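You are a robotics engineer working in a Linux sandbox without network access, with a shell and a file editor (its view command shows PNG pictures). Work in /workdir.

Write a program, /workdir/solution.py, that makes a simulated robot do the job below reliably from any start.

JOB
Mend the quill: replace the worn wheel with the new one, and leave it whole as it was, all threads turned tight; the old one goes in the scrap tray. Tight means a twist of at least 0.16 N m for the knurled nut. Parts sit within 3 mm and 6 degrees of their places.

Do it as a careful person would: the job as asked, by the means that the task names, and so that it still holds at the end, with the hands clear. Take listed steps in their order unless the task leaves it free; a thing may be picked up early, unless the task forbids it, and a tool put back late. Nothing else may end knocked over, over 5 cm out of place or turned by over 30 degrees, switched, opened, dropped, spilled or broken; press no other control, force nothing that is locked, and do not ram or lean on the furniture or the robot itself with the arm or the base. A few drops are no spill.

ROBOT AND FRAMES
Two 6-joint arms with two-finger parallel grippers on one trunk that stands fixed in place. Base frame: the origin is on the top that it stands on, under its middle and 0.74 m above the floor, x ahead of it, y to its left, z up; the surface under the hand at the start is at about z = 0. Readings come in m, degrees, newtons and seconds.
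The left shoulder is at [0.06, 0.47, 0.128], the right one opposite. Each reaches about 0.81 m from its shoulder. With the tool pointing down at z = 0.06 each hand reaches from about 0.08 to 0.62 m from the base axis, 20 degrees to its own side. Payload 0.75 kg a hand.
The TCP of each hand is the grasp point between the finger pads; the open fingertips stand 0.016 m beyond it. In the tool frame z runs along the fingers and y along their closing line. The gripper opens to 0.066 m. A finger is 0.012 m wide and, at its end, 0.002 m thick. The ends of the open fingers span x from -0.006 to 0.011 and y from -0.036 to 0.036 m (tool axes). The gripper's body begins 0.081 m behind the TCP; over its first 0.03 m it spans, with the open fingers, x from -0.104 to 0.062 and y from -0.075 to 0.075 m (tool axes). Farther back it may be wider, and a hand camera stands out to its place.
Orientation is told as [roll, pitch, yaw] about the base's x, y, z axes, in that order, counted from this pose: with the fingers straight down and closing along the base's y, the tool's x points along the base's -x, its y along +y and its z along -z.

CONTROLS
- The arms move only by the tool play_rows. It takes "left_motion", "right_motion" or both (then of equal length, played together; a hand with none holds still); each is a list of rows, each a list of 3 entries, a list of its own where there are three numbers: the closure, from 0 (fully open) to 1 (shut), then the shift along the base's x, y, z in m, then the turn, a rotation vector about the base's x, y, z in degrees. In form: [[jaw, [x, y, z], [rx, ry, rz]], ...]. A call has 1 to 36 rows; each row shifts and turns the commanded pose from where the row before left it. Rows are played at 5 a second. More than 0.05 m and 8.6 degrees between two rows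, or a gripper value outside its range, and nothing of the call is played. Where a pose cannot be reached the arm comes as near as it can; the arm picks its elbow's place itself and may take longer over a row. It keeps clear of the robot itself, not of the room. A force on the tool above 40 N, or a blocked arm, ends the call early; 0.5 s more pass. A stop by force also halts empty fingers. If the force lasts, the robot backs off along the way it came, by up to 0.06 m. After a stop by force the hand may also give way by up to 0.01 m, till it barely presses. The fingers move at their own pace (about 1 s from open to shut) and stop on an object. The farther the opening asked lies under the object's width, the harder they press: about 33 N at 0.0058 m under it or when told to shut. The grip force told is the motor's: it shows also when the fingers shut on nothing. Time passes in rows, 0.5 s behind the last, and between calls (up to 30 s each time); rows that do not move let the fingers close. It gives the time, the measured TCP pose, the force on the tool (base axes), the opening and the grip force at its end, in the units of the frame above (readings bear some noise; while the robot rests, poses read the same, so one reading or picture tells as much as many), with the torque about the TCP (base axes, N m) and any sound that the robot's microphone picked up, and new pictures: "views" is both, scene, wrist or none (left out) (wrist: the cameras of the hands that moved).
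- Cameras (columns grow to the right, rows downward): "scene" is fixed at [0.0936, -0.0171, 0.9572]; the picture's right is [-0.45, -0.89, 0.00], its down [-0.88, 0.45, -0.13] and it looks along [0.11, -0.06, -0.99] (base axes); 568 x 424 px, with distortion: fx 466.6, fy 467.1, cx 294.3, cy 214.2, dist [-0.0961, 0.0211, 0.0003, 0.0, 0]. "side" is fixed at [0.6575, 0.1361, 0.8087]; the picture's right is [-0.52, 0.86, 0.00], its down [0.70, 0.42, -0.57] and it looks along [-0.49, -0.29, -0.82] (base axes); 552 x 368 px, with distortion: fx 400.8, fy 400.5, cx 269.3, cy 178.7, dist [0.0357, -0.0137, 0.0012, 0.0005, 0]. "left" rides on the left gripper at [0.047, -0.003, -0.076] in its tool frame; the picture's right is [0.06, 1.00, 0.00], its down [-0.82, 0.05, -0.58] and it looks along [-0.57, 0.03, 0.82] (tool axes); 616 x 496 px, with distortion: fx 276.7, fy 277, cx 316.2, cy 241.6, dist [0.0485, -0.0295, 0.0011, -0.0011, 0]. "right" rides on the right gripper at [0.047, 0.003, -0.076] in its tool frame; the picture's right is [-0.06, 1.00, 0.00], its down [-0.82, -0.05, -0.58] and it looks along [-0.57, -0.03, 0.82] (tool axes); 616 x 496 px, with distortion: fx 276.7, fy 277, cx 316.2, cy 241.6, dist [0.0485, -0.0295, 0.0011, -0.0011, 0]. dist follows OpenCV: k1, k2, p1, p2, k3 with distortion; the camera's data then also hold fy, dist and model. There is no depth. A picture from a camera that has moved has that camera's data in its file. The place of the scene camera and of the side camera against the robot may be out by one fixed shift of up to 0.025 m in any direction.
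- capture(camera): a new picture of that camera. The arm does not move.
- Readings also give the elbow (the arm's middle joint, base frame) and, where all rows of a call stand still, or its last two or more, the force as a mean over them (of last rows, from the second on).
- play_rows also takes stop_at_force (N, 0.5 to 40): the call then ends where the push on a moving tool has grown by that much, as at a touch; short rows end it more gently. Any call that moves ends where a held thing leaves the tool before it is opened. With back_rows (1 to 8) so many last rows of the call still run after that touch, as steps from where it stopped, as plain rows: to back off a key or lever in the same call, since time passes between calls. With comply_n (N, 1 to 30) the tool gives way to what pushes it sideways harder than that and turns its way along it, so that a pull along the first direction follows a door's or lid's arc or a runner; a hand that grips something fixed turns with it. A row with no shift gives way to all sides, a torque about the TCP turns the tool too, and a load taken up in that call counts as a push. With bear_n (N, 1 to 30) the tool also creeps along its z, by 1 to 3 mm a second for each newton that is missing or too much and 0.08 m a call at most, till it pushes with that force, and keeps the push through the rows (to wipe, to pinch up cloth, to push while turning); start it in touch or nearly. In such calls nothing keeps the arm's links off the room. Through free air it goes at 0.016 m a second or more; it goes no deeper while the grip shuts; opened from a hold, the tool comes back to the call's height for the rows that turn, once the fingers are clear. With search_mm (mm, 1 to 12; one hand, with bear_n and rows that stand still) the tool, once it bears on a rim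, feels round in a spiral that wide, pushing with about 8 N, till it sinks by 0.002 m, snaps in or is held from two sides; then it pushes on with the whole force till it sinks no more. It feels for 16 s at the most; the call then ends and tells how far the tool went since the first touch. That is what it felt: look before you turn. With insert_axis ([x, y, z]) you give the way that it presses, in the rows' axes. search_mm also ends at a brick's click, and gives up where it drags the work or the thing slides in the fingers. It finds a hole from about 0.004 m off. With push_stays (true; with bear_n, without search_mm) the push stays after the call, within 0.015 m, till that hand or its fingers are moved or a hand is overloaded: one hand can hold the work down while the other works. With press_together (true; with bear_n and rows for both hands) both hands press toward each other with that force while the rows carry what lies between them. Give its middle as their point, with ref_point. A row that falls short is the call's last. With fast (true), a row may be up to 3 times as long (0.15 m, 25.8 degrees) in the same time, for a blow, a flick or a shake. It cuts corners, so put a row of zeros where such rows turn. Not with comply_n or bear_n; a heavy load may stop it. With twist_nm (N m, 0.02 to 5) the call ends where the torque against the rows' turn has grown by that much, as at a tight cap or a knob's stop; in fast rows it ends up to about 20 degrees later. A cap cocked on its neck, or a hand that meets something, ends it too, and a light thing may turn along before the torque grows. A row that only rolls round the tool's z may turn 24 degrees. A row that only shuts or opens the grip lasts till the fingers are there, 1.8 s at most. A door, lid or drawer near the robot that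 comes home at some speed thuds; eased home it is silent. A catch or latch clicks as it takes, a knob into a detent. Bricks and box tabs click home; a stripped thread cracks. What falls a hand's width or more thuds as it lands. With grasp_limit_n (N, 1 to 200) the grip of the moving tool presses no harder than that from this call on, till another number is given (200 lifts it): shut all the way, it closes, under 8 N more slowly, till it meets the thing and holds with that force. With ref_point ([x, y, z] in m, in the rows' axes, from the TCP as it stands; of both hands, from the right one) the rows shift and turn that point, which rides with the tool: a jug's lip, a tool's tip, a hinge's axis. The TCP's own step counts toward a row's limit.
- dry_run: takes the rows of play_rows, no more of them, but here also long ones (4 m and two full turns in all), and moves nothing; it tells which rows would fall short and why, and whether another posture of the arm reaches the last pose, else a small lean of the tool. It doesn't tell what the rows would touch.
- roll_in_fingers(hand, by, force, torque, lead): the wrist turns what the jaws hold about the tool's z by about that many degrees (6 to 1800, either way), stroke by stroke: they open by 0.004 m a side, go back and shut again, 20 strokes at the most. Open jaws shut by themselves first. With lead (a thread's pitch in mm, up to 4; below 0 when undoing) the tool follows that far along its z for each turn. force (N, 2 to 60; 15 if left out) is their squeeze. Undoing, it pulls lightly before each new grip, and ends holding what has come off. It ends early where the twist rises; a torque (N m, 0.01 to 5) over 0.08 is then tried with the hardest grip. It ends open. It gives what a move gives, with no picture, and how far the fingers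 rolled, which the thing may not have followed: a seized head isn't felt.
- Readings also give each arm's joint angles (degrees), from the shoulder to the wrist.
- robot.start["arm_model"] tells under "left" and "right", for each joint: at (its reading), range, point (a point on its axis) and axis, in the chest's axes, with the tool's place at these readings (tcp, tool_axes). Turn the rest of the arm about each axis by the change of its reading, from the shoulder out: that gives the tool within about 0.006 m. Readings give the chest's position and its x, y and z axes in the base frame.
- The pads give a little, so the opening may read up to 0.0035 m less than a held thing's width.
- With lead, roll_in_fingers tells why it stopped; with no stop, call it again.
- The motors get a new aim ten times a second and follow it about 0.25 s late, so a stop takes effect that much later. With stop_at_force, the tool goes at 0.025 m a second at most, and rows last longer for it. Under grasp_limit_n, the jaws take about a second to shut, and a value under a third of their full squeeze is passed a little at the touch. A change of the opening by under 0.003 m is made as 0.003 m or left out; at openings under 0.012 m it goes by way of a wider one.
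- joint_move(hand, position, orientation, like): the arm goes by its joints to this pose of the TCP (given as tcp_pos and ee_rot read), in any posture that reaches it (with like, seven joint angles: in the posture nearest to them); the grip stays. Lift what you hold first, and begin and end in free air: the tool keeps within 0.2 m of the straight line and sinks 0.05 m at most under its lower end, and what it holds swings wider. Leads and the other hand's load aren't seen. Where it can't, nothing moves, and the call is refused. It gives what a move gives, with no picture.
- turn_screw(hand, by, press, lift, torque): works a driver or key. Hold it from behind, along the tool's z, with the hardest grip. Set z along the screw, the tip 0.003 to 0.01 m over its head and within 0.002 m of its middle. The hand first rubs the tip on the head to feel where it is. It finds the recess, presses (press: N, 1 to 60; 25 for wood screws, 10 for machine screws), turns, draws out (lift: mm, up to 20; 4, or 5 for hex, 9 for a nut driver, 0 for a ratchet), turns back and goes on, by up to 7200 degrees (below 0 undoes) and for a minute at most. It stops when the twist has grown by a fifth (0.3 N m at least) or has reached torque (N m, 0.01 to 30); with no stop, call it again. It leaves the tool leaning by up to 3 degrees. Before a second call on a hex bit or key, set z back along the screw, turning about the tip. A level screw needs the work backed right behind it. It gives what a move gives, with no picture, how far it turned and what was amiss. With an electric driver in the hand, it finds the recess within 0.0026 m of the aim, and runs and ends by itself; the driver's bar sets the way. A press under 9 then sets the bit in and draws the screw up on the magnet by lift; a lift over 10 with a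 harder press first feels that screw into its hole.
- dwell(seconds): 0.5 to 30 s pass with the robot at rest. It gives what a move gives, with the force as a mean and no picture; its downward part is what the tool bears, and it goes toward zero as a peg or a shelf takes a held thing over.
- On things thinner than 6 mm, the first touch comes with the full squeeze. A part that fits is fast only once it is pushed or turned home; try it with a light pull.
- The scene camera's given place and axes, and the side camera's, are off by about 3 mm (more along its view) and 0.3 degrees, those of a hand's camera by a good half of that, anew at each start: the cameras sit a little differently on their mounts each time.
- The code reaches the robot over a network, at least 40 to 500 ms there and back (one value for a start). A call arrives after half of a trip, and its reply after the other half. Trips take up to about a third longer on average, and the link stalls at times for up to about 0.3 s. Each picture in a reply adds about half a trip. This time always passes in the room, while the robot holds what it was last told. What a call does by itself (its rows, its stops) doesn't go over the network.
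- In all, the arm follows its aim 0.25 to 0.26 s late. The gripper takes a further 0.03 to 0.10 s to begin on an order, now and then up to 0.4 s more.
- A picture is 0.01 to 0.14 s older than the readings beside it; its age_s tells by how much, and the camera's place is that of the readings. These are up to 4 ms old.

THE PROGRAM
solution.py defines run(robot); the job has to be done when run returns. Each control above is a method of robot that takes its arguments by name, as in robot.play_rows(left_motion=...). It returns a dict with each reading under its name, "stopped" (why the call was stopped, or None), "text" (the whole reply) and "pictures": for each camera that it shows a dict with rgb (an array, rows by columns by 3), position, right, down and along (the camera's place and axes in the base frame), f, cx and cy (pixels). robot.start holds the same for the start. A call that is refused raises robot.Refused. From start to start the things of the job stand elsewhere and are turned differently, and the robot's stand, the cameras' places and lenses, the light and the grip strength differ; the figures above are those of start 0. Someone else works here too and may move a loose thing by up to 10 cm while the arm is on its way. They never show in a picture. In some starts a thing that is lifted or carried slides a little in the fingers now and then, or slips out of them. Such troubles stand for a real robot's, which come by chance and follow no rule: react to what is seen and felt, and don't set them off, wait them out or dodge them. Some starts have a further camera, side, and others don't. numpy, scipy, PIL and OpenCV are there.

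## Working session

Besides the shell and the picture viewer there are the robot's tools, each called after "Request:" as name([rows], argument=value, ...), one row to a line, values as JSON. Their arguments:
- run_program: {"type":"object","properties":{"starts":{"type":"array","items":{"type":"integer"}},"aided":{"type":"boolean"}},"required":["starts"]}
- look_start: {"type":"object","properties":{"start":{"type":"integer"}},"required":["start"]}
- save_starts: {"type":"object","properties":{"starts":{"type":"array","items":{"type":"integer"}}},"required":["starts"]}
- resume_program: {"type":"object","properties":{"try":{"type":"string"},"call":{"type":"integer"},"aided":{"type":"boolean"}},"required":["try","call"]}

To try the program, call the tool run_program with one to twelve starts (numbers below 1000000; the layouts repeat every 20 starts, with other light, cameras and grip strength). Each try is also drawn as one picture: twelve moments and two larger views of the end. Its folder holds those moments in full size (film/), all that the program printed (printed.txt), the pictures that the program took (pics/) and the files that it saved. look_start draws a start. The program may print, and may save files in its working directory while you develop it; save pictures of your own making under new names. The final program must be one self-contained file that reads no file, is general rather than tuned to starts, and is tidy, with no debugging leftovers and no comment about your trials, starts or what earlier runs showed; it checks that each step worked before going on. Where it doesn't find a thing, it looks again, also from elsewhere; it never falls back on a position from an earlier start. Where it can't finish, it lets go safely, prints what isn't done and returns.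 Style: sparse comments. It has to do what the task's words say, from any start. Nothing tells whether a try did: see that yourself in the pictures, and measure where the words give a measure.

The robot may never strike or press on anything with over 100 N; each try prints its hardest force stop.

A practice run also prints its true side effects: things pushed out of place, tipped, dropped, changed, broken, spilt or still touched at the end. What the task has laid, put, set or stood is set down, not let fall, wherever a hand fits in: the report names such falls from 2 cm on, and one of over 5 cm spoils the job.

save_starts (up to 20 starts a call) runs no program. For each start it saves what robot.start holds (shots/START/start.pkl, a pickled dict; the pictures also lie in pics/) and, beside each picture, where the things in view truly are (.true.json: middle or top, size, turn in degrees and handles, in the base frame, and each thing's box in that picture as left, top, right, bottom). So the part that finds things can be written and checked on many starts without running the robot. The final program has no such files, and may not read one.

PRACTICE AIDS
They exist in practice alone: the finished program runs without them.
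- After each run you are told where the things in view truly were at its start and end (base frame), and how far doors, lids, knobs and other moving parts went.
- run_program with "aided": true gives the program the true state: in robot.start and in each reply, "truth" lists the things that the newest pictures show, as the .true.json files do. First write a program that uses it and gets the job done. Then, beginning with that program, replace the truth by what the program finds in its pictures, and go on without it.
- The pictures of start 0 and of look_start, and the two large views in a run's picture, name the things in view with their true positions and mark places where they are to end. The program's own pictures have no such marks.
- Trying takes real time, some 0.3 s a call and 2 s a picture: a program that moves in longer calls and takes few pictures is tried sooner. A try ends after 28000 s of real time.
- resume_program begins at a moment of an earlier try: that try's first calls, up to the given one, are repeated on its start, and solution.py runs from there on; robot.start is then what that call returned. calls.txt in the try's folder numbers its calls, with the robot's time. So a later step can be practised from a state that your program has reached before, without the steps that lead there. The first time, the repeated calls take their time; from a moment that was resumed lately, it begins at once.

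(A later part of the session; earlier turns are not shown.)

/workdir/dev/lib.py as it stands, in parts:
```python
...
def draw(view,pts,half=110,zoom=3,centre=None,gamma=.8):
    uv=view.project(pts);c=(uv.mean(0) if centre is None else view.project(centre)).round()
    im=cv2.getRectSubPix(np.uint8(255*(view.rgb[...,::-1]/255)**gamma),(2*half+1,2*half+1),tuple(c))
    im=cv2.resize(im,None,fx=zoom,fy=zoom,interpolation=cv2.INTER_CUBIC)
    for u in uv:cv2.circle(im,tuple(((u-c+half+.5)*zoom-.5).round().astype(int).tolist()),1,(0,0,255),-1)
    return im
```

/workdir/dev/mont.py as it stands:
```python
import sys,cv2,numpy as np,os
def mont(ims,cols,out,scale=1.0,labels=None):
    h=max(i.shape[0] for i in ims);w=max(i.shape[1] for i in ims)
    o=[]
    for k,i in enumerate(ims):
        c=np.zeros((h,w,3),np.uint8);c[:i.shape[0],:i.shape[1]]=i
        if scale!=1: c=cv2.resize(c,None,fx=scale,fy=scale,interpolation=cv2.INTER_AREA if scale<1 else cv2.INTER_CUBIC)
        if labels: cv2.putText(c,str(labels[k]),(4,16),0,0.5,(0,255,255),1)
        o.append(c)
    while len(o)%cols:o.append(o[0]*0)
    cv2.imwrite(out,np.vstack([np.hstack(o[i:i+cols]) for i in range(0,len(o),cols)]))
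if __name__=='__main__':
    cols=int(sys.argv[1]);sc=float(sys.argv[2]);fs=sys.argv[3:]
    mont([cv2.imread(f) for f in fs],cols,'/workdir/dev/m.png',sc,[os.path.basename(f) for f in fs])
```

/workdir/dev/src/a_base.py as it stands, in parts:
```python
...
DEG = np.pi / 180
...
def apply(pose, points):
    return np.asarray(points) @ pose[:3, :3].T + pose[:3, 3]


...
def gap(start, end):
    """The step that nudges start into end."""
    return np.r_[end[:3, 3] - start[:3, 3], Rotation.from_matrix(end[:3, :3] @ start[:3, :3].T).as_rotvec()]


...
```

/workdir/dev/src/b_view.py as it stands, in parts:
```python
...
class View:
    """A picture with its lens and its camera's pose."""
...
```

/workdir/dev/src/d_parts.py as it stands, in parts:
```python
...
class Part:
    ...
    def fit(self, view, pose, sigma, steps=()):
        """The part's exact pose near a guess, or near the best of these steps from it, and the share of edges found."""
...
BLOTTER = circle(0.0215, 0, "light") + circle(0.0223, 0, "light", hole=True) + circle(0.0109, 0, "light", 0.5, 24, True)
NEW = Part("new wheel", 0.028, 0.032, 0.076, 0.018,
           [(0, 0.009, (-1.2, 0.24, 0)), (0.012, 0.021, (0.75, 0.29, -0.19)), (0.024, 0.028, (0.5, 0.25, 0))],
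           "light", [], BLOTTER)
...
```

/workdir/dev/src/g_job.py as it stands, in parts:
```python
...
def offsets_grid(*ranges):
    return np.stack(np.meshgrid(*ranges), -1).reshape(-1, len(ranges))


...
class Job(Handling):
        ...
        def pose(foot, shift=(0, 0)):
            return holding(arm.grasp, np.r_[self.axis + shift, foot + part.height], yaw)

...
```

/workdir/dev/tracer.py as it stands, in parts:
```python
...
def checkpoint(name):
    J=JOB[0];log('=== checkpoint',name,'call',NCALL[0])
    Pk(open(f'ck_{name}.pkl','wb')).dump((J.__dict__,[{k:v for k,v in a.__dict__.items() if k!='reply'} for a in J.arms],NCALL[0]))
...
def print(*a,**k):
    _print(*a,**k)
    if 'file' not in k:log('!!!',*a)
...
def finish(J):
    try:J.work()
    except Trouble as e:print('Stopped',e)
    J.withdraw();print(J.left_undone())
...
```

```bash
cd /workdir
cat > dev/tr.sh <<'E'
#!/bin/bash
# tr.sh RUN from to
awk -v a=$2 -v b=$3 '/^[0-9]/{n=$1} n>=a&&n<=b' /workdir/runs/$1/trace.txt | sed -E "s/\('(new|wheel|knur|worn|scra)[^']*', /(\1 /g; s/ +/ /g; s/\[ /[/g; s/ \]/]/g; s/, / /g; s/ stops so far.*//; s/; the commanded pose.*//" | cut -c1-${4:-210}
E
chmod +x dev/tr.sh; for s in 0 2 19; do echo == $s; grep -n '===\|!!!\|stopped\|inspect [a-z]* *[a-z]* [-0-9N]\|in_tray' runs/013_start$s/trace.txt | cut -d: -f2- | sed -E 's/ +/ /g; s/=== checkpoint//' | cut -c1-200; done
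```

```text
== 0
 remove_nut_3 call 3
 inspect nut -0.0014120246782508006
 remove_fla_102 call 102
 inspect flange -0.000841008618833447
 remove_wor_135 call 135
 inspect worn wheel -0.0006635400778645523
 scrap_wor_158 call 158
 in_tray True [(0.42266998, array([ 0.237, -0.239]))]
 fit_on_new_180 call 180
217 t318 r put_aside.put.lower.move tcp [-199.3 -124.9 22.7] yaw 59 tilt [ 9.9 16.6] foot [-198. -122.8 -6.2] ax [ 0. -0.2] F [ 0.3 -0.6 0.5] Tz 0.03 op 0.0551 32.6 stopped in row 2 (right hand): the 
 slide_on_new_234 call 234
235 t340 r fit_on.slide_on.travel.move tcp [-78.8 -48. 137.5] yaw 62 tilt [-0.2 -0.1] F [-0.7 -1.2 -0.5] Tz 0.01 op 0.0 24.6 stopped in row 7 (right hand): the held thing left the tool; the commanded 
!!! Trying again: the new wheel slipped out of the fingers
 recover_new_235 call 235
 inspect new wheel None
 fit_on_new_239 call 239
 slide_on_new_254 call 254
 inspect new wheel -0.00042143983726346257
 fit_on_fla_400 call 400
 slide_on_fla_419 call 419
 inspect flange -0.0015669883938533302
 fit_on_nut_445 call 445
 slide_on_nut_461 call 461
 screw_down_nut_477 call 477
 inspect nut 0.010304137814539066
548 t769 r screw_down.roll_to tcp [ -1.4 -0.5 139.4] yaw -19 tilt [0.2 0.3] F [2.9 5. 4.5] Tz -0.3 op 0.0309 32.7 stopped in row 29 (right hand): the torque grew by the amount asked; the commanded pos
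 inspect nut -0.0013751637337293399
!!! The quill is mended and the worn wheel is in the scrap tray.
== 2
 remove_nut_3 call 3
 inspect nut -0.00148705432294996
 remove_fla_108 call 108
 inspect flange -0.0003690880829549381
 remove_wor_142 call 142
 inspect worn wheel -0.00016992539981128263
 scrap_wor_176 call 176
 in_tray True [(0.40490478, array([ 0.285, -0.144]))]
 fit_on_new_193 call 193
 slide_on_new_237 call 237
 inspect new wheel -0.0005157647690597483
 fit_on_fla_269 call 269
 slide_on_fla_281 call 281
 inspect flange -0.0008077040569236665
 fit_on_nut_302 call 302
 slide_on_nut_320 call 320
 screw_down_nut_337 call 337
 inspect nut 0.009605283577017953
403 t553 l screw_down.roll_to tcp [ 0.2 1.2 137.6] yaw -155 tilt [ 0. -0.3] F [ 2.6 -4.5 2.9] Tz -0.33 op 0.0309 33.2 stopped in row 30 (left hand): the torque grew by the amount asked; the commanded 
 inspect nut -0.0013609954463550122
!!! The quill is mended and the worn wheel is in the scrap tray.
== 19
 remove_nut_3 call 3
 inspect nut -0.0013654045744215804
 remove_fla_113 call 113
 inspect flange -0.000832921633343045
 remove_wor_143 call 143
 inspect worn wheel -0.0009566808230968699
 scrap_wor_167 call 167
 in_tray True [(0.4409123, array([ 0.26666667, -0.29566667]))]
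 fit_on_new_184 call 184
!!! Trying again: something is in the way of the new wheel
 recover_new_205 call 205
 fit_on_new_221 call 221
 slide_on_new_236 call 236
 inspect new wheel -0.0007654134162862342
 fit_on_fla_269 call 269
 slide_on_fla_284 call 284
 inspect flange -0.0019092630938519345
 fit_on_nut_311 call 311
 slide_on_nut_325 call 325
 screw_down_nut_345 call 345
 inspect nut 0.009140723471682793
415 t565 r screw_down.roll_to tcp [ 0.6 -0.3 137.2] yaw 212 tilt [-0.4 -0.4] F [ 6.9 12.9 8. ] Tz -0.05 op 0.0306 31.5 stopped in row 3 (right hand): the torque grew by the amount asked; the commanded
440 t592 r screw_down.roll_to tcp [ -0.6 -0. 139.1] yaw -19 tilt [-2.5 -2.2] F [-10.2 -17.1 -4.2] Tz -0.36 op 0.0309 32.1 stopped in row 23 (right hand): the torque grew by the amount asked; the comma
 inspect nut -0.0018712544608072978
!!! The quill is mended and the worn wheel is in the scrap tray.
```

View /workdir/runs/013_start0/film.png

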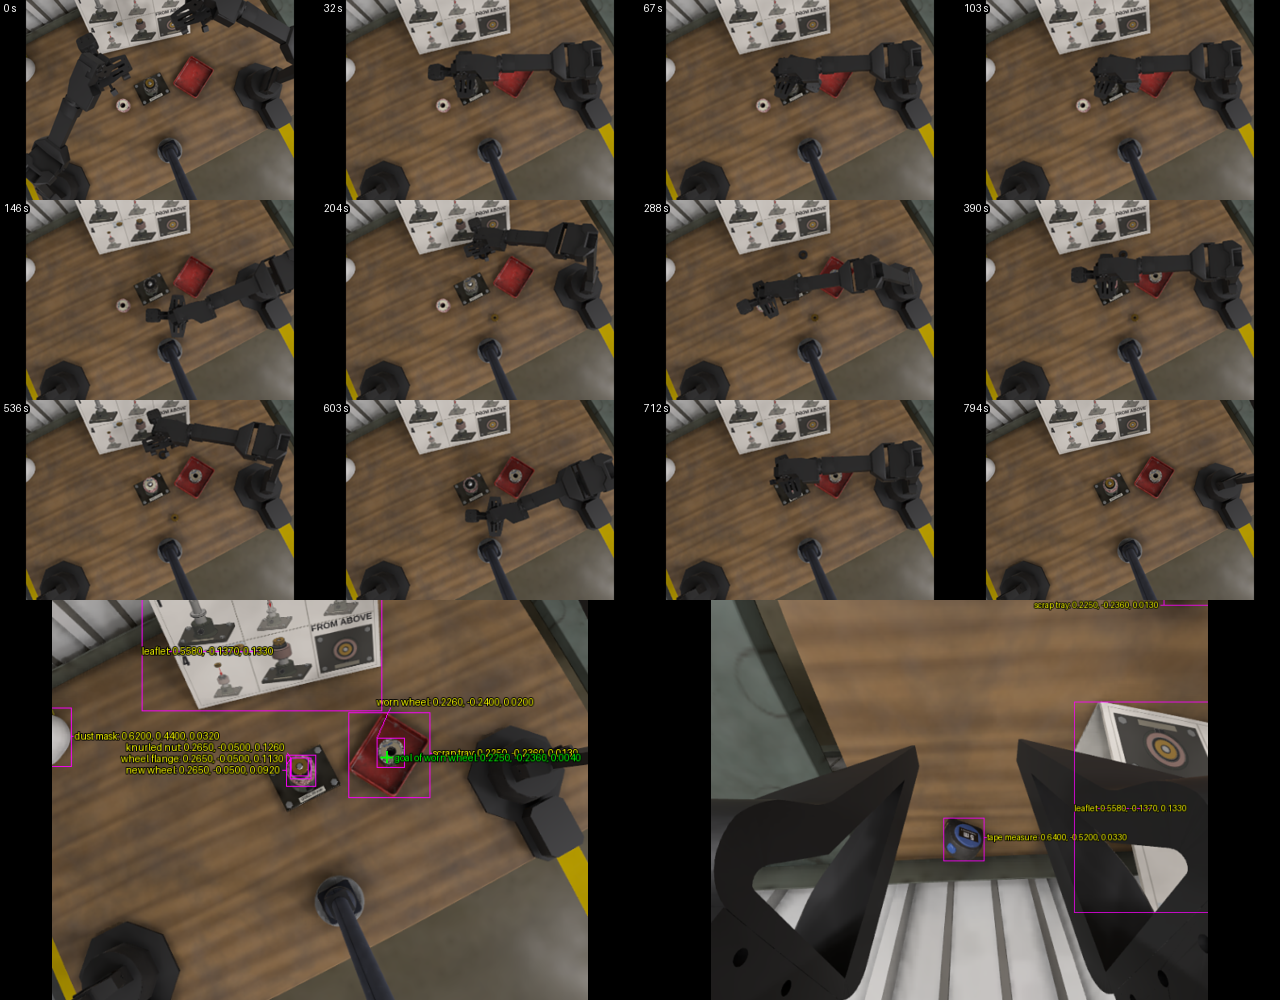

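```bash
cd /workdir; dev/tr.sh 013_start0 180 290 | grep -v '^ stance'
```

```text
180 t267 r scrap.look tcp [-39.3 -194.6 100.] yaw 63 tilt [-1.2 -1.9] F [0.6 -1.2 -6.7] Tz 0.02 op 0.066 0.1 
 truth [(new [0.254 0.09 0.016] 0) (wheel [0.379 -0.163 0.005] 0) (knur [0.109 -0.081 0.008] 0) (worn [0.226 -0.24 0.02] 0) (scra [0.225 -0.236 0.013] 0)]
 in_tray True [(0.42266998 array([0.237 -0.239]))]
=== checkpoint fit_on_new_180 call 180
181 t268 r fit_on.fetch.pick.grip tcp [-39.1 -194.3 100.4] yaw 63 tilt [-1.2 -1.8] F [1.2 0.5 -7.2] Tz 0.03 op 0.066 0.0 
182 t273 r fetch.pick.travel.move tcp [-14.9 138.9 86.8] yaw 91 tilt [-0.7 18.2] F [-7.7 -17. -1.6] Tz -0.08 op 0.066 0.0 
183 t274 r fit_on.fetch.pick.look tcp [-14.9 140.4 86.2] yaw 91 tilt [-0.9 18.4] F [-5.7 -17.4 -1.8] Tz -0.11 op 0.066 0.1 
 truth [(new [0.254 0.09 0.016] 0) (wheel [0.379 -0.163 0.005] 0) (knur [0.109 -0.081 0.008] 0) (worn [0.226 -0.24 0.02] 0) (scra [0.225 -0.236 0.013] 0)]
 notice new wheel True [0.266 0.094 0.032]
184 t275 r fetch.pick.travel.move tcp [-11.1 136.1 59.8] yaw 91 tilt [-0.7 19.2] F [4.2 11.6 2.1] Tz 0.05 op 0.066 0.0 
185 t276 r fit_on.fetch.pick.look tcp [-11. 136.1 59.4] yaw 91 tilt [-0.6 19.3] F [3.9 10.5 2.1] Tz -0.02 op 0.066 0.1 
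 truth [(new [0.254 0.09 0.016] 0) (wheel [0.379 -0.163 0.005] 0) (knur [0.109 -0.081 0.008] 0) (worn [0.226 -0.24 0.02] 0) (scra [0.225 -0.236 0.013] 0)]
 notice new wheel True [0.266 0.095 0.032]
 fit new wheel moved [-0.46 -0.58 1.34 0. -0. -0.] share 0.95
186 t277 r pick.take.come_round.settle tcp [-13.2 137.9 48.1] yaw 91 tilt [-0.8 18.9] F [1.3 1. 3.] Tz 0.06 op 0.066 0.0 
187 t278 r pick.take.come_round.settle tcp [-13.7 135.8 47.5] yaw 91 tilt [-0.8 18.4] F [7.8 17.7 -1.1] Tz 0.08 op 0.066 0.1 
188 t279 r pick.take.come_round.settle tcp [-12.6 138.2 54.4] yaw 91 tilt [-0.4 19.4] F [7.3 18.3 -0.8] Tz 0.06 op 0.066 0.1 
189 t280 r take.come_round.lower.move tcp [-12.7 136.3 47.2] yaw 91 tilt [-0.3 19.5] F [4.1 8. 2.5] Tz 0.05 op 0.066 0.1 
190 t281 r take.come_round.lower.move tcp [-13.3 137.1 45.5] yaw 91 tilt [-0.5 19.7] F [-5.7 -12.8 0.6] Tz 0.04 op 0.066 0.0 
191 t282 r take.come_round.lower.move tcp [-11.5 138.9 41.] yaw 91 tilt [-0.3 19.9] F [-1.2 -5. 1.8] Tz 0.06 op 0.066 0.0 
192 t284 r take.come_round.lower.move tcp [-11.7 137.5 34.1] yaw 91 tilt [-0.3 19.8] F [1.3 1.4 4.5] Tz 0.02 op 0.066 0.0 
193 t284 r take.come_round.lower.move tcp [-13.2 136.6 29.8] yaw 91 tilt [-0.5 19.2] F [-5.9 -16.3 -0.8] Tz -0.03 op 0.066 0.0 
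 lower left -3.1
194 t286 r fetch.pick.take.settle tcp [-12.3 137.4 30.7] yaw 91 tilt [-0.3 19.4] F [-2.9 -5.9 -1.2] Tz 0.07 op 0.066 0.1 
195 t286 r pick.take.close_on.relax tcp [-12.5 137.6 30.9] yaw 91 tilt [-0.3 19.5] F [-1.3 -4.4 -0.2] Tz 0.03 op 0.066 0.1 
196 t288 r pick.take.close_on.grip tcp [-12.2 137.6 31.] yaw 91 tilt [-0.2 19.4] F [0.4 1.5 0.1] Tz 0.05 op 0.0553 32.9 
197 t290 r fetch.pick.lift.move tcp [-11.4 139. 63.2] yaw 91 tilt [-0.3 19.1] foot [-11.8 141.7 33.5] ax [0.3 0.3] F [0.9 0.5 -8.5] Tz 0.01 op 0.0553 32.9 
198 t291 r fetch.put_aside.travel.move tcp [-10. 140.9 85.3] yaw 90 tilt [-0.2 19.1] foot [-10.4 143.6 55.6] ax [0.2 0.3] F [0. -1. -8.1] Tz -0.03 op 0.0553 32.9 
199 t294 r fetch.put_aside.travel.move tcp [-196.3 -123.9 101.2] yaw 58 tilt [12.8 17.9] foot [-193.7 -120.6 71.7] ax [-2.7 -1.5] F [-0.4 10. -3.3] Tz 0.03 op 0.0553 32.9 
200 t295 r fetch.put_aside.examine.look tcp [-197.7 -124.9 101.1] yaw 58 tilt [12.8 18.] foot [-195. -121.5 71.6] ax [-2.8 -1.6] F [0.1 10.7 -2.8] Tz 0.05 op 0.0553 33.1 
 truth [(new [0.071 -0.172 0.086] 4) (wheel [0.379 -0.163 0.005] 0) (knur [0.109 -0.081 0.008] 0) (worn [0.226 -0.24 0.02] 0) (scra [0.225 -0.236 0.013] 0)]
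 fit new wheel moved [0.15 -0.3 -0.9 0.29 -0.28 -0.] share 0.90
 notice nut False [0.12 -0.08 0.015]
 notice flange False [0.39 -0.16 0.01]
 notice worn wheel False [0.241 -0.233 0.036]
201 t297 r put_aside.put.lower.move tcp [-199.3 -127.1 96.6] yaw 58 tilt [10.3 16.8] foot [-197.8 -124.8 67.7] ax [-0.4 -0.5] F [-0.5 -4.6 1.3] Tz -0.01 op 0.0553 32.6 
202 t299 r put_aside.put.lower.move tcp [-200. -123.7 90.5] yaw 58 tilt [9.7 16.9] foot [-198.8 -121.4 61.7] ax [0.2 -0.6] F [-2. 1.1 4.5] Tz -0.02 op 0.0553 33.0 
203 t300 r put_aside.put.lower.move tcp [-199.3 -126.9 81.3] yaw 58 tilt [9.6 16.4] foot [-198.2 -124.8 52.4] ax [0.4 -0.1] F [-1.9 0.7 4.2] Tz -0.06 op 0.0553 33.1 
204 t302 r put_aside.put.lower.move tcp [-199.9 -127.6 70.9] yaw 59 tilt [9.7 16.1] foot [-198.6 -125.7 42.] ax [0.2 0.3] F [0.9 0.8 4.3] Tz -0.06 op 0.0553 33.1 
205 t303 r put_aside.put.lower.move tcp [-199.3 -127.1 61.8] yaw 59 tilt [10.1 16.3] foot [-197.8 -125.2 32.9] ax [-0.3 0.2] F [0.2 1.4 4.9] Tz -0.08 op 0.0553 33.2 
206 t305 r put_aside.put.lower.move tcp [-198.1 -127.3 52.2] yaw 58 tilt [9.9 16.5] foot [-196.8 -125.2 23.3] ax [0.1 -0.1] F [-0.7 1.4 4.5] Tz -0.07 op 0.0553 33.3 
207 t306 r put_aside.put.lower.move tcp [-199.2 -128.3 41.4] yaw 59 tilt [9.8 16.2] foot [-197.9 -126.4 12.6] ax [0.1 0.2] F [-0.6 0.5 3.3] Tz -0.08 op 0.0553 32.7 
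208 t307 r put_aside.put.lower.move tcp [-200.3 -126.7 36.1] yaw 59 tilt [10. 16.4] foot [-199. -124.7 7.2] ax [-0.1 0.] F [-0.4 1.7 4.3] Tz -0.08 op 0.0553 33.1 
 lower left -0.8
209 t308 r put_aside.put.lower.move tcp [-198.1 -127.3 32.7] yaw 58 tilt [9.9 16.3] foot [-196.8 -125.3 3.8] ax [0.1 0.1] F [-1.4 1.2 4.8] Tz -0.14 op 0.0553 33.2 
210 t310 r put_aside.put.lower.move tcp [-198.5 -126.1 31.5] yaw 58 tilt [10.1 16.5] foot [-197.1 -124.1 2.6] ax [-0.2 -0.1] F [2.1 -4.9 12.5] Tz 0.03 op 0.0553 32.9 
211 t311 r put_aside.put.lower.move tcp [-199.1 -124.9 30.5] yaw 59 tilt [10.1 17.] foot [-197.6 -122.6 1.6] ax [-0.3 -0.6] F [0.6 -6.8 26.7] Tz -0.07 op 0.0553 32.9 
212 t312 r put_aside.put.lower.move tcp [-199.1 -124.9 30.2] yaw 59 tilt [9.9 17.] foot [-197.7 -122.6 1.4] ax [-0.1 -0.6] F [1.1 -10.5 26.] Tz -0.04 op 0.0553 33.0 
213 t313 r put_aside.put.lower.move tcp [-199. -124.4 29.1] yaw 59 tilt [9.8 17.] foot [-197.7 -122.1 0.2] ax [0. -0.6] F [1.7 -8.7 27.3] Tz 0.03 op 0.0555 33.2 
214 t314 r put_aside.put.lower.move tcp [-198.9 -124.4 29.] yaw 59 tilt [9.8 17.] foot [-197.7 -122.1 0.1] ax [0. -0.6] F [4.2 -11.4 26.9] Tz 0.17 op 0.0551 32.8 
215 t315 r put_aside.put.lower.move tcp [-199.1 -124.6 26.7] yaw 59 tilt [9.9 16.8] foot [-197.8 -122.4 -2.2] ax [-0.1 -0.3] F [3.8 -7.9 28.1] Tz 0.18 op 0.0553 33.1 
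216 t316 r put_aside.put.lower.move tcp [-199.4 -124.9 23.1] yaw 59 tilt [9.8 16.4] foot [-198.1 -122.9 -5.8] ax [0. 0.1] F [5.6 -5.5 30.7] Tz 0.02 op 0.0553 33.4 
217 t318 r put_aside.put.lower.move tcp [-199.3 -124.9 22.7] yaw 59 tilt [9.9 16.6] foot [-198. -122.8 -6.2] ax [0. -0.2] F [0.3 -0.6 0.5] Tz 0.03 op 0.0551 32.6 stopped in row 2 (right hand): the force on the 
 lower left 5.8
218 t319 r put_aside.put.release.grip tcp [-197.2 -126.3 23.] yaw 59 tilt [10.1 16.2] F [4.3 -3.6 7.8] Tz 0.07 op 0.0649 0.0
219 t320 r put.release.lift.move tcp [-198. -125.2 59.2] yaw 58 tilt [10. 16.3] F [0.7 -1. -7.6] Tz 0.04 op 0.066 0.1
220 t321 r fit_on.fetch.pick.grip tcp [-198.1 -124.9 59.7] yaw 58 tilt [10.1 16.3] F [0.6 0.5 -8.7] Tz 0.07 op 0.066 0.0
221 t323 r fetch.pick.travel.move tcp [-199.8 -123.4 96.7] yaw 59 tilt [-0.3 -0.] F [-1.4 -8.2 -1.6] Tz 0.02 op 0.066 0.0
222 t324 r fit_on.fetch.pick.look tcp [-200. -123.5 97.2] yaw 59 tilt [-0.5 -0.1] F [-1.3 -8.8 -2.3] Tz -0.03 op 0.066 0.0
 truth [(new [0.069 -0.173 0.016] 0) (wheel [0.379 -0.163 0.005] 0) (knur [0.109 -0.081 0.008] 0) (worn [0.226 -0.24 0.02] 0) (scra [0.225 -0.236 0.013] 0)]
 notice new wheel True [0.081 -0.17 0.032]
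223 t324 r fetch.pick.travel.move tcp [-197. -124.5 63.7] yaw 59 tilt [-0.4 -0.5] F [-0.5 1.4 4.7] Tz 0.0 op 0.066 0.0
224 t325 r fit_on.fetch.pick.look tcp [-196.5 -124.9 62.2] yaw 59 tilt [-0.4 -0.4] F [-0.6 2.1 4.] Tz 0.01 op 0.066 0.1
 truth [(new [0.069 -0.173 0.016] 0) (wheel [0.379 -0.163 0.005] 0) (knur [0.109 -0.081 0.008] 0) (worn [0.226 -0.24 0.02] 0) (scra [0.225 -0.236 0.013] 0)]
 notice new wheel True [0.081 -0.17 0.032]
 fit new wheel moved [-0.11 0.17 0.93 0. -0. 0.] share 0.91
225 t327 r pick.take.come_round.settle tcp [-197. -123.8 56.9] yaw 59 tilt [0. -0.7] F [1.3 1.9 5.1] Tz 0.02 op 0.066 0.1
226 t328 r take.come_round.lower.move tcp [-197.5 -125.4 49.4] yaw 59 tilt [0. -0.4] F [0.9 1.3 5.] Tz 0.01 op 0.066 0.1
227 t329 r take.come_round.lower.move tcp [-197. -125.2 42.2] yaw 59 tilt [0. -0.4] F [-0.4 2.9 5.8] Tz 0.01 op 0.066 0.1
228 t330 r take.come_round.lower.move tcp [-197. -126.1 35.1] yaw 58 tilt [0. -0.6] F [-0.4 2.2 5.6] Tz 0.08 op 0.066 0.0
229 t331 r take.come_round.lower.move tcp [-197. -125.4 31.3] yaw 58 tilt [0.1 -0.6] F [1.3 2.1 4.9] Tz 0.11 op 0.066 0.0
 lower left -1.6
230 t332 r fetch.pick.take.settle tcp [-197.8 -122.9 30.7] yaw 58 tilt [0.1 0.3] F [1.2 6.8 0.2] Tz 0.0 op 0.066 0.0
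231 t333 r fetch.pick.take.settle tcp [-197.7 -123.6 30.8] yaw 58 tilt [-0. 0.] F [-0.7 3.8 -1.9] Tz 0.03 op 0.066 0.1
232 t334 r pick.take.close_on.relax tcp [-197.7 -123.8 30.8] yaw 58 tilt [-0. 0.] F [0.6 4.2 -0.6] Tz 0.08 op 0.066 0.1
233 t336 r pick.take.close_on.grip tcp [-197.9 -123.9 30.8] yaw 58 tilt [-0. 0.] F [1.6 6.4 1.] Tz 0.01 op 0.055 33.4
234 t337 r fetch.pick.lift.move tcp [-198.2 -124.9 70.4] yaw 59 tilt [-0.2 -0.] foot [-197.5 -124.9 40.5] ax [0.1 0.1] F [-1.3 0.1 -8.1] Tz 0.0 op 0.055 32.8
=== checkpoint slide_on_new_234 call 234
235 t340 r fit_on.slide_on.travel.move tcp [-78.8 -48. 137.5] yaw 62 tilt [-0.2 -0.1] F [-0.7 -1.2 -0.5] Tz 0.01 op 0.0 24.6 stopped in row 7 (right hand): the held thing left the tool
!!! Trying again: the new wheel slipped out of the fingers
=== checkpoint recover_new_235 call 235
236 t342 r recover.clear_hands.grip tcp [-78.6 -48.1 137.5] yaw 62 tilt [-0.1 -0.1] F [-0.2 1.3 -0.1] Tz -0.04 op 0.066 0.1
237 t343 r recover.clear_hands.lift.move tcp [-79.1 -48.9 169.5] yaw 62 tilt [-0.5 -1.4] F [-0.7 0.5 -5.9] Tz -0.01 op 0.066 0.0
238 t345 r check.inspect.travel.move tcp [1.2 0.1 177.2] yaw 64 tilt [-0.7 -0.5] F [-7.4 -13.7 -5.5] Tz -0.07 op 0.066 0.1
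239 t346 r check.inspect.sight.look tcp [1.4 0.9 177.2] yaw 64 tilt [-0.6 -0.4] F [-8.1 -13.4 -4.3] Tz -0.06 op 0.066 0.1
 truth [(new [0.157 -0.124 0.016] 0) (wheel [0.379 -0.163 0.005] 0) (knur [0.109 -0.081 0.008] 0) (worn [0.226 -0.24 0.02] 0) (scra [0.225 -0.236 0.013] 0)]
 learn surprise [0.09 1.15 0.38 -0.43 0.01 -0.09]
 sight True
 fit new wheel moved [0.2 -0.04 40.72 -0. 0. -0.] share 0.04
 inspect new wheel None
=== checkpoint fit_on_new_239 call 239
240 t350 r views.park.travel.move tcp [111.7 -449.3 251.7] yaw 0 tilt [-0.3 0.2] F [-9.2 1.1 -6.8] Tz -0.06 op 0.066 0.1
241 capture
 notice new wheel True [0.167 -0.12 0.032]
242 t352 r fit_on.fetch.pick.grip tcp [112.2 -449.6 252.1] yaw 0 tilt [-0.3 0.2] F [-9. 2.4 -6.3] Tz -0.06 op 0.066 0.0
243 t356 r fetch.pick.travel.move tcp [-112.9 -76.5 102.4] yaw 105 tilt [-0.8 0.] F [0.6 1.5 3.7] Tz 0.0 op 0.066 0.0
244 t357 r fit_on.fetch.pick.look tcp [-113.4 -77. 100.7] yaw 105 tilt [-0.8 0.] F [0.5 2.3 5.] Tz 0.03 op 0.066 0.0
 truth [(new [0.157 -0.124 0.016] 0) (wheel [0.379 -0.163 0.005] 0) (knur [0.109 -0.081 0.008] 0) (worn [0.226 -0.24 0.02] 0) (scra [0.225 -0.236 0.013] 0)]
 notice new wheel True [0.169 -0.122 0.032]
245 t358 r fetch.pick.travel.move tcp [-109.3 -77.5 66.2] yaw 105 tilt [-0. -0.2] F [-0.4 2.1 4.1] Tz -0.04 op 0.066 0.0
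246 t359 r fit_on.fetch.pick.look tcp [-109.2 -78. 64.9] yaw 105 tilt [-0. -0.2] F [-1.2 1.5 4.5] Tz 0.0 op 0.066 0.0
 truth [(new [0.157 -0.124 0.016] 0) (wheel [0.379 -0.163 0.005] 0) (knur [0.109 -0.081 0.008] 0) (worn [0.226 -0.24 0.02] 0) (scra [0.225 -0.236 0.013] 0)]
 notice new wheel True [0.168 -0.121 0.032]
 fit new wheel moved [0.35 0.62 0.74 0. -0. 0.] share 0.95
247 t360 r pick.take.come_round.settle tcp [-110. -75.2 56.] yaw 105 tilt [-0. -0.3] F [-1.7 -5.5 3.] Tz -0.02 op 0.066 0.1
248 t362 r take.come_round.lower.move tcp [-110.1 -75.3 49.7] yaw 105 tilt [-0.1 -0.3] F [0.4 2. 4.1] Tz 0.06 op 0.066 0.0
249 t363 r take.come_round.lower.move tcp [-109.6 -75.5 42.9] yaw 105 tilt [-0.2 -0.5] F [0.3 1.9 5.4] Tz 0.0 op 0.066 0.1
250 t364 r take.come_round.lower.move tcp [-109.7 -75.3 36.2] yaw 105 tilt [0. -0.1] F [1.2 2.9 4.7] Tz -0.03 op 0.066 0.1
251 t365 r take.come_round.lower.move tcp [-109.4 -74. 30.6] yaw 105 tilt [0.1 0.2] F [1. 2.7 4.8] Tz 0.02 op 0.066 0.0
 lower left -2.1
252 t366 r pick.take.close_on.relax tcp [-108.2 -73.8 30.5] yaw 105 tilt [-0. 0.5] F [0.4 2.2 1.] Tz 0.03 op 0.066 0.1
253 t367 r pick.take.close_on.grip tcp [-108.1 -73.6 30.5] yaw 105 tilt [0.1 0.5] F [0.4 -0.3 -0.2] Tz -0.06 op 0.055 32.9
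254 t369 r fetch.pick.lift.move tcp [-108.5 -72.5 66.1] yaw 105 tilt [0. 0.1] foot [-110.1 -73.5 36.4] ax [0. 0.4] F [0.7 -0.3 -8.6] Tz -0.06 op 0.055 32.8
=== checkpoint slide_on_new_254 call 254
255 t370 r fit_on.slide_on.travel.move tcp [-108.3 -70.7 180.1] yaw 105 tilt [-0.2 0.3] foot [-110.1 -71.6 150.4] ax [0.3 0.2] F [-0.7 0. -7.6] Tz -0.01 op 0.055 32.9
256 t372 r fit_on.slide_on.travel.move tcp [3.5 1.4 180.4] yaw 64 tilt [1.1 -0.4] foot [2.2 1.5 150.6] ax [-0.7 0.7] F [-6.7 -13.3 -6.8] Tz 0.01 op 0.055 32.8
257 t373 r fit_on.slide_on.examine.look tcp [4.1 1.9 180.1] yaw 64 tilt [1.1 -0.4] foot [2.8 2. 150.3] ax [-0.7 0.7] F [-7.7 -13.8 -7.8] Tz 0.02 op 0.055 33.0
 truth [(new [0.27 -0.049 0.163] 2) (wheel [0.379 -0.163 0.005] 0) (knur [0.109 -0.081 0.008] 0) (worn [0.226 -0.24 0.02] 0) (scra [0.225 -0.236 0.013] 0)]
 fit new wheel moved [-4.16 -0.08 10.02 -0.05 -6.25 0.] share 0.48
258 t374 r fit_on.slide_on.settle tcp [3.5 0.8 171.9] yaw 64 tilt [0.6 -0.5] foot [1.9 0.8 142.1] ax [-0.2 0.8] F [8.1 16.2 2.5] Tz 0.05 op 0.055 32.7
259 t375 r fit_on.slide_on.settle tcp [1.9 -0.1 175.] yaw 64 tilt [0.3 0.6] foot [0.2 0.5 145.2] ax [0.1 -0.3] F [8.5 15.4 1.7] Tz -0.03 op 0.055 32.7
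260 t376 r fit_on.slide_on.lower.move tcp [0.9 -1.1 166.9] yaw 64 tilt [0.2 0.4] foot [-0.9 -0.6 137.1] ax [0.2 -0.1] F [4.6 7.7 1.4] Tz 0.0 op 0.055 32.5
261 t378 r fit_on.slide_on.lower.move tcp [0.5 -2.7 162.2] yaw 64 tilt [0.1 0.1] foot [-1.4 -2.4 132.4] ax [0.3 0.3] F [2. 4.3 3.8] Tz -0.03 op 0.055 33.0
262 t379 r fit_on.slide_on.lower.move tcp [1.9 -1.6 156.8] yaw 64 tilt [0.6 0.3] foot [0.3 -1.1 127.] ax [-0.2 -0.] F [1.5 1.7 3.2] Tz -0.04 op 0.055 32.8
263 t380 r fit_on.slide_on.lower.move tcp [1.4 -1.2 151.2] yaw 64 tilt [0.6 0.3] foot [-0.2 -0.8 121.4] ax [-0.2 0.1] F [2.8 2.5 4.2] Tz 0.05 op 0.055 32.8
 lower left -1.6
264 t381 r fit_on.slide_on.settle tcp [1.4 -1.1 147.8] yaw 64 tilt [0.4 -0.1] foot [-0.4 -0.9 118.] ax [-0. 0.4] F [-3.6 -5.3 0.4] Tz 0.04 op 0.055 33.1
265 t382 r fit_on.slide_on.settle tcp [2.2 0.5 148.1] yaw 64 tilt [0.6 0.5] foot [0.6 1.1 118.3] ax [-0.2 -0.2] F [8.3 13.3 0.5] Tz 0.05 op 0.055 32.6
266 t383 r fit_on.slide_on.settle tcp [1.2 -1.2 150.] yaw 64 tilt [0.5 0.3] foot [-0.5 -0.7 120.2] ax [-0.1 0.] F [2.5 3.3 -5.3] Tz -0.03 op 0.055 33.5
267 t384 r fit_on.slide_on.settle tcp [1.6 0.4 148.6] yaw 64 tilt [0.7 0.8] foot [0. 1.2 118.8] ax [-0.3 -0.5] F [3.7 8.4 1.3] Tz 0.01 op 0.055 32.8
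268 t385 r fit_on.slide_on.settle tcp [1. -1.6 150.5] yaw 64 tilt [0.4 0.1] foot [-0.7 -1.2 120.7] ax [-0. 0.2] F [-6.8 -12.3 -6.3] Tz -0.03 op 0.055 32.7
269 t386 r fit_on.slide_on.settle tcp [2. 1. 150.7] yaw 64 tilt [0.7 0.8] foot [0.4 1.7 120.9] ax [-0.3 -0.4] F [4.9 9.2 2.3] Tz 0.01 op 0.055 32.6
270 t388 r fit_on.slide_on.settle tcp [1.9 0.6 150.6] yaw 64 tilt [0.7 0.7] foot [0.3 1.2 120.8] ax [-0.3 -0.4] F [3. 7.2 -0.3] Tz -0.04 op 0.055 33.0
271 t389 r fit_on.slide_on.settle tcp [1.7 -2.5 150.7] yaw 64 tilt [0.7 -0.1] foot [0.2 -2.3 120.9] ax [-0.3 0.4] F [0.7 0.7 -2.5] Tz 0.02 op 0.055 32.3
272 t390 r fit_on.slide_on.lower.move tcp [1.6 -0. 150.2] yaw 64 tilt [0.6 0.6] foot [-0. 0.6 120.4] ax [-0.2 -0.3] F [1.2 5.3 2.3] Tz 0.0 op 0.055 32.7
273 t390 r fit_on.slide_on.lower.move tcp [1. -0.8 147.3] yaw 64 tilt [0.4 0.1] foot [-0.7 -0.5 117.5] ax [0. 0.3] F [-2.7 -5.2 -1.3] Tz -0.02 op 0.055 32.7
274 t391 r fit_on.slide_on.lower.move tcp [-0.3 0.1 144.6] yaw 64 tilt [0.1 0.4] foot [-2.1 0.6 114.8] ax [0.3 -0.1] F [2. 5.6 3.9] Tz -0.05 op 0.055 33.2
275 t392 r fit_on.slide_on.lower.move tcp [0. -0.1 142.8] yaw 64 tilt [-0. 0.4] foot [-1.9 0.4 113.1] ax [0.4 -0.1] F [-1.6 5.9 3.4] Tz 0.0 op 0.055 32.6
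276 t393 r fit_on.slide_on.lower.move tcp [0.1 -0.1 140.6] yaw 64 tilt [0.1 0.5] foot [-1.8 0.4 110.8] ax [0.3 -0.2] F [-1. 4.8 4.] Tz 0.05 op 0.055 32.8
 lower left -0.2
277 t394 r fit_on.slide_on.lower.move tcp [-0. 0.1 135.6] yaw 64 tilt [0.3 0.3] foot [-1.8 0.5 105.8] ax [0.1 -0.] F [-1.9 5.6 5.2] Tz 0.02 op 0.055 32.4
278 t395 r fit_on.slide_on.lower.move tcp [0.1 -0.1 130.6] yaw 64 tilt [0.2 0.3] foot [-1.8 0.3 100.9] ax [0.2 0.1] F [-7.3 -2.6 0.9] Tz 0.0 op 0.055 32.9
279 t396 r fit_on.slide_on.lower.move tcp [-0.3 -0.3 125.9] yaw 64 tilt [0.2 0.3] foot [-2.1 0.2 96.1] ax [0.2 -0.] F [-4.5 6.7 5.] Tz -0.02 op 0.055 32.6
280 t398 r fit_on.slide_on.lower.move tcp [0.1 -0.3 121.7] yaw 64 tilt [0.4 0.5] foot [-1.7 0.2 91.9] ax [0. -0.2] F [-5.2 6.3 6.3] Tz 0.0 op 0.055 33.0
281 t399 r fit_on.slide_on.lower.move tcp [-0.2 -0.2 117.] yaw 64 tilt [0.4 0.3] foot [-1.9 0.2 87.2] ax [-0. 0.] F [-6.7 5.1 6.5] Tz 0.09 op 0.055 32.8
282 t400 r fit_on.slide_on.lower.move tcp [-0.1 -0.4 112.3] yaw 64 tilt [0.5 0.5] foot [-1.8 0.2 82.5] ax [-0.1 -0.2] F [-5.9 8.2 6.9] Tz 0.04 op 0.055 32.8
283 t401 r fit_on.slide_on.lower.move tcp [-0.1 -0.3 109.1] yaw 64 tilt [0.4 0.4] foot [-1.8 0.2 79.3] ax [-0. -0.1] F [-6.8 8.4 13.9] Tz 0.05 op 0.055 32.8
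284 t402 r fit_on.slide_on.lower.move tcp [-0.1 -0.3 109.] yaw 64 tilt [0.3 0.4] foot [-1.9 0.2 79.2] ax [0.1 -0.1] F [-10.6 0.6 13.7] Tz 0.03 op 0.055 32.6
285 t403 r fit_on.slide_on.lower.move tcp [-0.1 -0.3 108.8] yaw 64 tilt [0.3 0.4] foot [-1.9 0.2 79.] ax [0.1 -0.1] F [-9.8 7.1 22.8] Tz -0.01 op 0.055 32.7
286 t404 r fit_on.slide_on.lower.relax tcp [-0. -0.4 109.] yaw 64 tilt [0.2 0.5] foot [-1.8 0.1 79.2] ax [0.2 -0.1] F [-6.9 5.3 0.5] Tz 0.02 op 0.055 32.4
 lower left 9.0
287 t407 r fit_on.slide_on.move tcp [3.5 -2.2 163.3] yaw 64 tilt [-0.1 -0.9] foot [1.6 -2.4 133.5] ax [0.5 1.2] F [-6.2 2.5 -10.7] Tz -0.06 op 0.055 32.5
288 t408 r fit_on.slide_on.examine.look tcp [3.7 -2. 164.] yaw 64 tilt [-0.1 -0.9] foot [1.7 -2.2 134.3] ax [0.5 1.2] F [-6.2 2.9 -9.2] Tz -0.04 op 0.055 32.7
 truth [(new [0.269 -0.052 0.146] 1) (wheel [0.379 -0.163 0.005] 0) (knur [0.109 -0.081 0.008] 0) (worn [0.226 -0.24 0.02] 0) (scra [0.225 -0.236 0.013] 0)]
 fit new wheel moved [-4.02 -0.09 10.3 -0.03 -8.72 0.] share 0.51
289 t409 r fit_on.slide_on.settle tcp [9.8 -5.7 173.4] yaw 63 tilt [1.1 -0.3] foot [8.4 -5.5 143.6] ax [-0.7 0.6] F [0.3 1.3 -7.2] Tz 0.03 op 0.055 33.2
290 t410 r fit_on.slide_on.settle tcp [3.8 -1.4 173.9] yaw 64 tilt [0.5 0.5] foot [2.1 -0.8 144.1] ax [-0.1 -0.2] F [-0.2 -1.7 -4.9] Tz 0.01 op 0.055 33.0
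```

```bash
cd /workdir; cat dev/show.py dev/lib.py; dev/tr.sh 013_start0 290 400 | grep 'fit \|lower left\|truth' | cut -c1-80
```

```text
from lib import *
run=sys.argv[1];ns=[int(a) for a in sys.argv[3:]];S=pickle.load(open(f'/workdir/runs/{run}/shots.pkl','rb'))
sel=[s for s in S if s['n'] in ns]
mont([s['pic']['rgb'][...,::-1] for s in sel],min(len(sel),3 if len(sel)<10 else 4),'/workdir/dev/m.png',float(sys.argv[2]),['%d %s'%(s['n'],s['tag']) for s in sel])
import glob,pickle,json,os,sys,time
for _f in sorted(glob.glob('/workdir/dev/src/*.py')): exec(compile(open(_f).read(),_f,'exec'))
sys.path.insert(0,'/workdir/dev')
from mont import mont
np.set_printoptions(suppress=True,linewidth=200)
def start(s):return pickle.load(open(f'/workdir/shots/{s}/start.pkl','rb'))
def truth(s):
    seen={}
    for f in glob.glob(f'/workdir/shots/{s}/pics/*.true.json'):
        for x in json.load(open(f))['things']: seen[x['name']]=np.array(x.get('centre',x.get('top')))
    return seen
def draw(view,pts,half=110,zoom=3,centre=None,gamma=.8):
    uv=view.project(pts);c=(uv.mean(0) if centre is None else view.project(centre)).round()
    im=cv2.getRectSubPix(np.uint8(255*(view.rgb[...,::-1]/255)**gamma),(2*half+1,2*half+1),tuple(c))
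    im=cv2.resize(im,None,fx=zoom,fy=zoom,interpolation=cv2.INTER_CUBIC)
    for u in uv:cv2.circle(im,tuple(((u-c+half+.5)*zoom-.5).round().astype(int).tolist()),1,(0,0,255),-1)
    return im
 lower left -3.1
 lower left -2.0
 lower left 8.9
 truth [(new [0.276 -0.056 0.152] 1) (wheel [0.379 -0.163 0.005] 0) (knur [0.109
 fit new wheel moved [-4.05 -0.12 10.12 -0.03 -8.27 0.] share 0.51
 lower left -2.5
 lower left 6.7
 truth [(new [0.268 -0.051 0.156] 0) (wheel [0.379 -0.163 0.005] 0) (knur [0.109
 fit new wheel moved [-4.1 -0.1 10.11 -0.02 -7.94 0.] share 0.50
 lower left 0.5
 lower left -0.3
 lower left 8.8
 truth [(new [0.266 -0.052 0.153] 1) (wheel [0.379 -0.163 0.005] 0) (knur [0.109
 fit new wheel moved [-4.07 -0.07 9.88 -0.02 -7.75 0.] share 0.49
 lower left -0.5
 lower left 6.6
 truth [(new [0.268 -0.052 0.154] 0) (wheel [0.379 -0.163 0.005] 0) (knur [0.109
 fit new wheel moved [-4.12 -0.06 9.9 -0. -7.64 0.] share 0.49
 lower left -0.5
 lower left 0.3
 lower left 8.0
 truth [(new [0.265 -0.05 0.092] 0) (wheel [0.379 -0.163 0.005] 0) (knur [0.109 
 fit new wheel moved [-0.1 0.01 -0.42 0. 0. 0.] share 0.95
```

```bash
cd /workdir/dev; cat > t1.py <<'E'
from lib import *
S=pickle.load(open('/workdir/runs/013_start0/shots.pkl','rb'))
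ims=[]
for s in S:
    if s['n'] in(200,257,288):
        v=View(s['pic']);v.pose=s['mount'];part=NEW
        steps = offsets_grid(np.arange(-20, 21) * 0.0005, [0], np.arange(-8, 13) * 0.001, [0], np.arange(-3, 4) * 6 * DEG, [0])
        g,sh=part.fit(v,s['grasp'],np.r_[0.002, 0.0005, 0.002, 0.3 * DEG, 2 * DEG, 0], steps)
        print(s['n'],s['grasp'][:3,3],sh,gap(s['grasp'],g))
        for G in(s['grasp'],g):ims.append(draw(v,apply(G,BLOTTER.points),130,2,centre=s['grasp'][:3,3],gamma=1))
mont(ims,2,'m.png',.8)
E
python3 t1.py
```

```text
200 [-0.0034548   0.00023043 -0.00123633] 0.9047619047619048 [ 0.00015098 -0.00029705 -0.0009001   0.00501152 -0.00491983 -0.        ]
257 [ 0.00032689  0.0017432  -0.00222996] 0.47619047619047616 [-0.00416374 -0.00008162  0.0100229  -0.00084655 -0.10902884  0.00004437]
288 [ 0.00032689  0.0017432  -0.00222996] 0.5059523809523809 [-0.00401832 -0.0000885   0.01029928 -0.00046114 -0.15223834  0.00004847]
```

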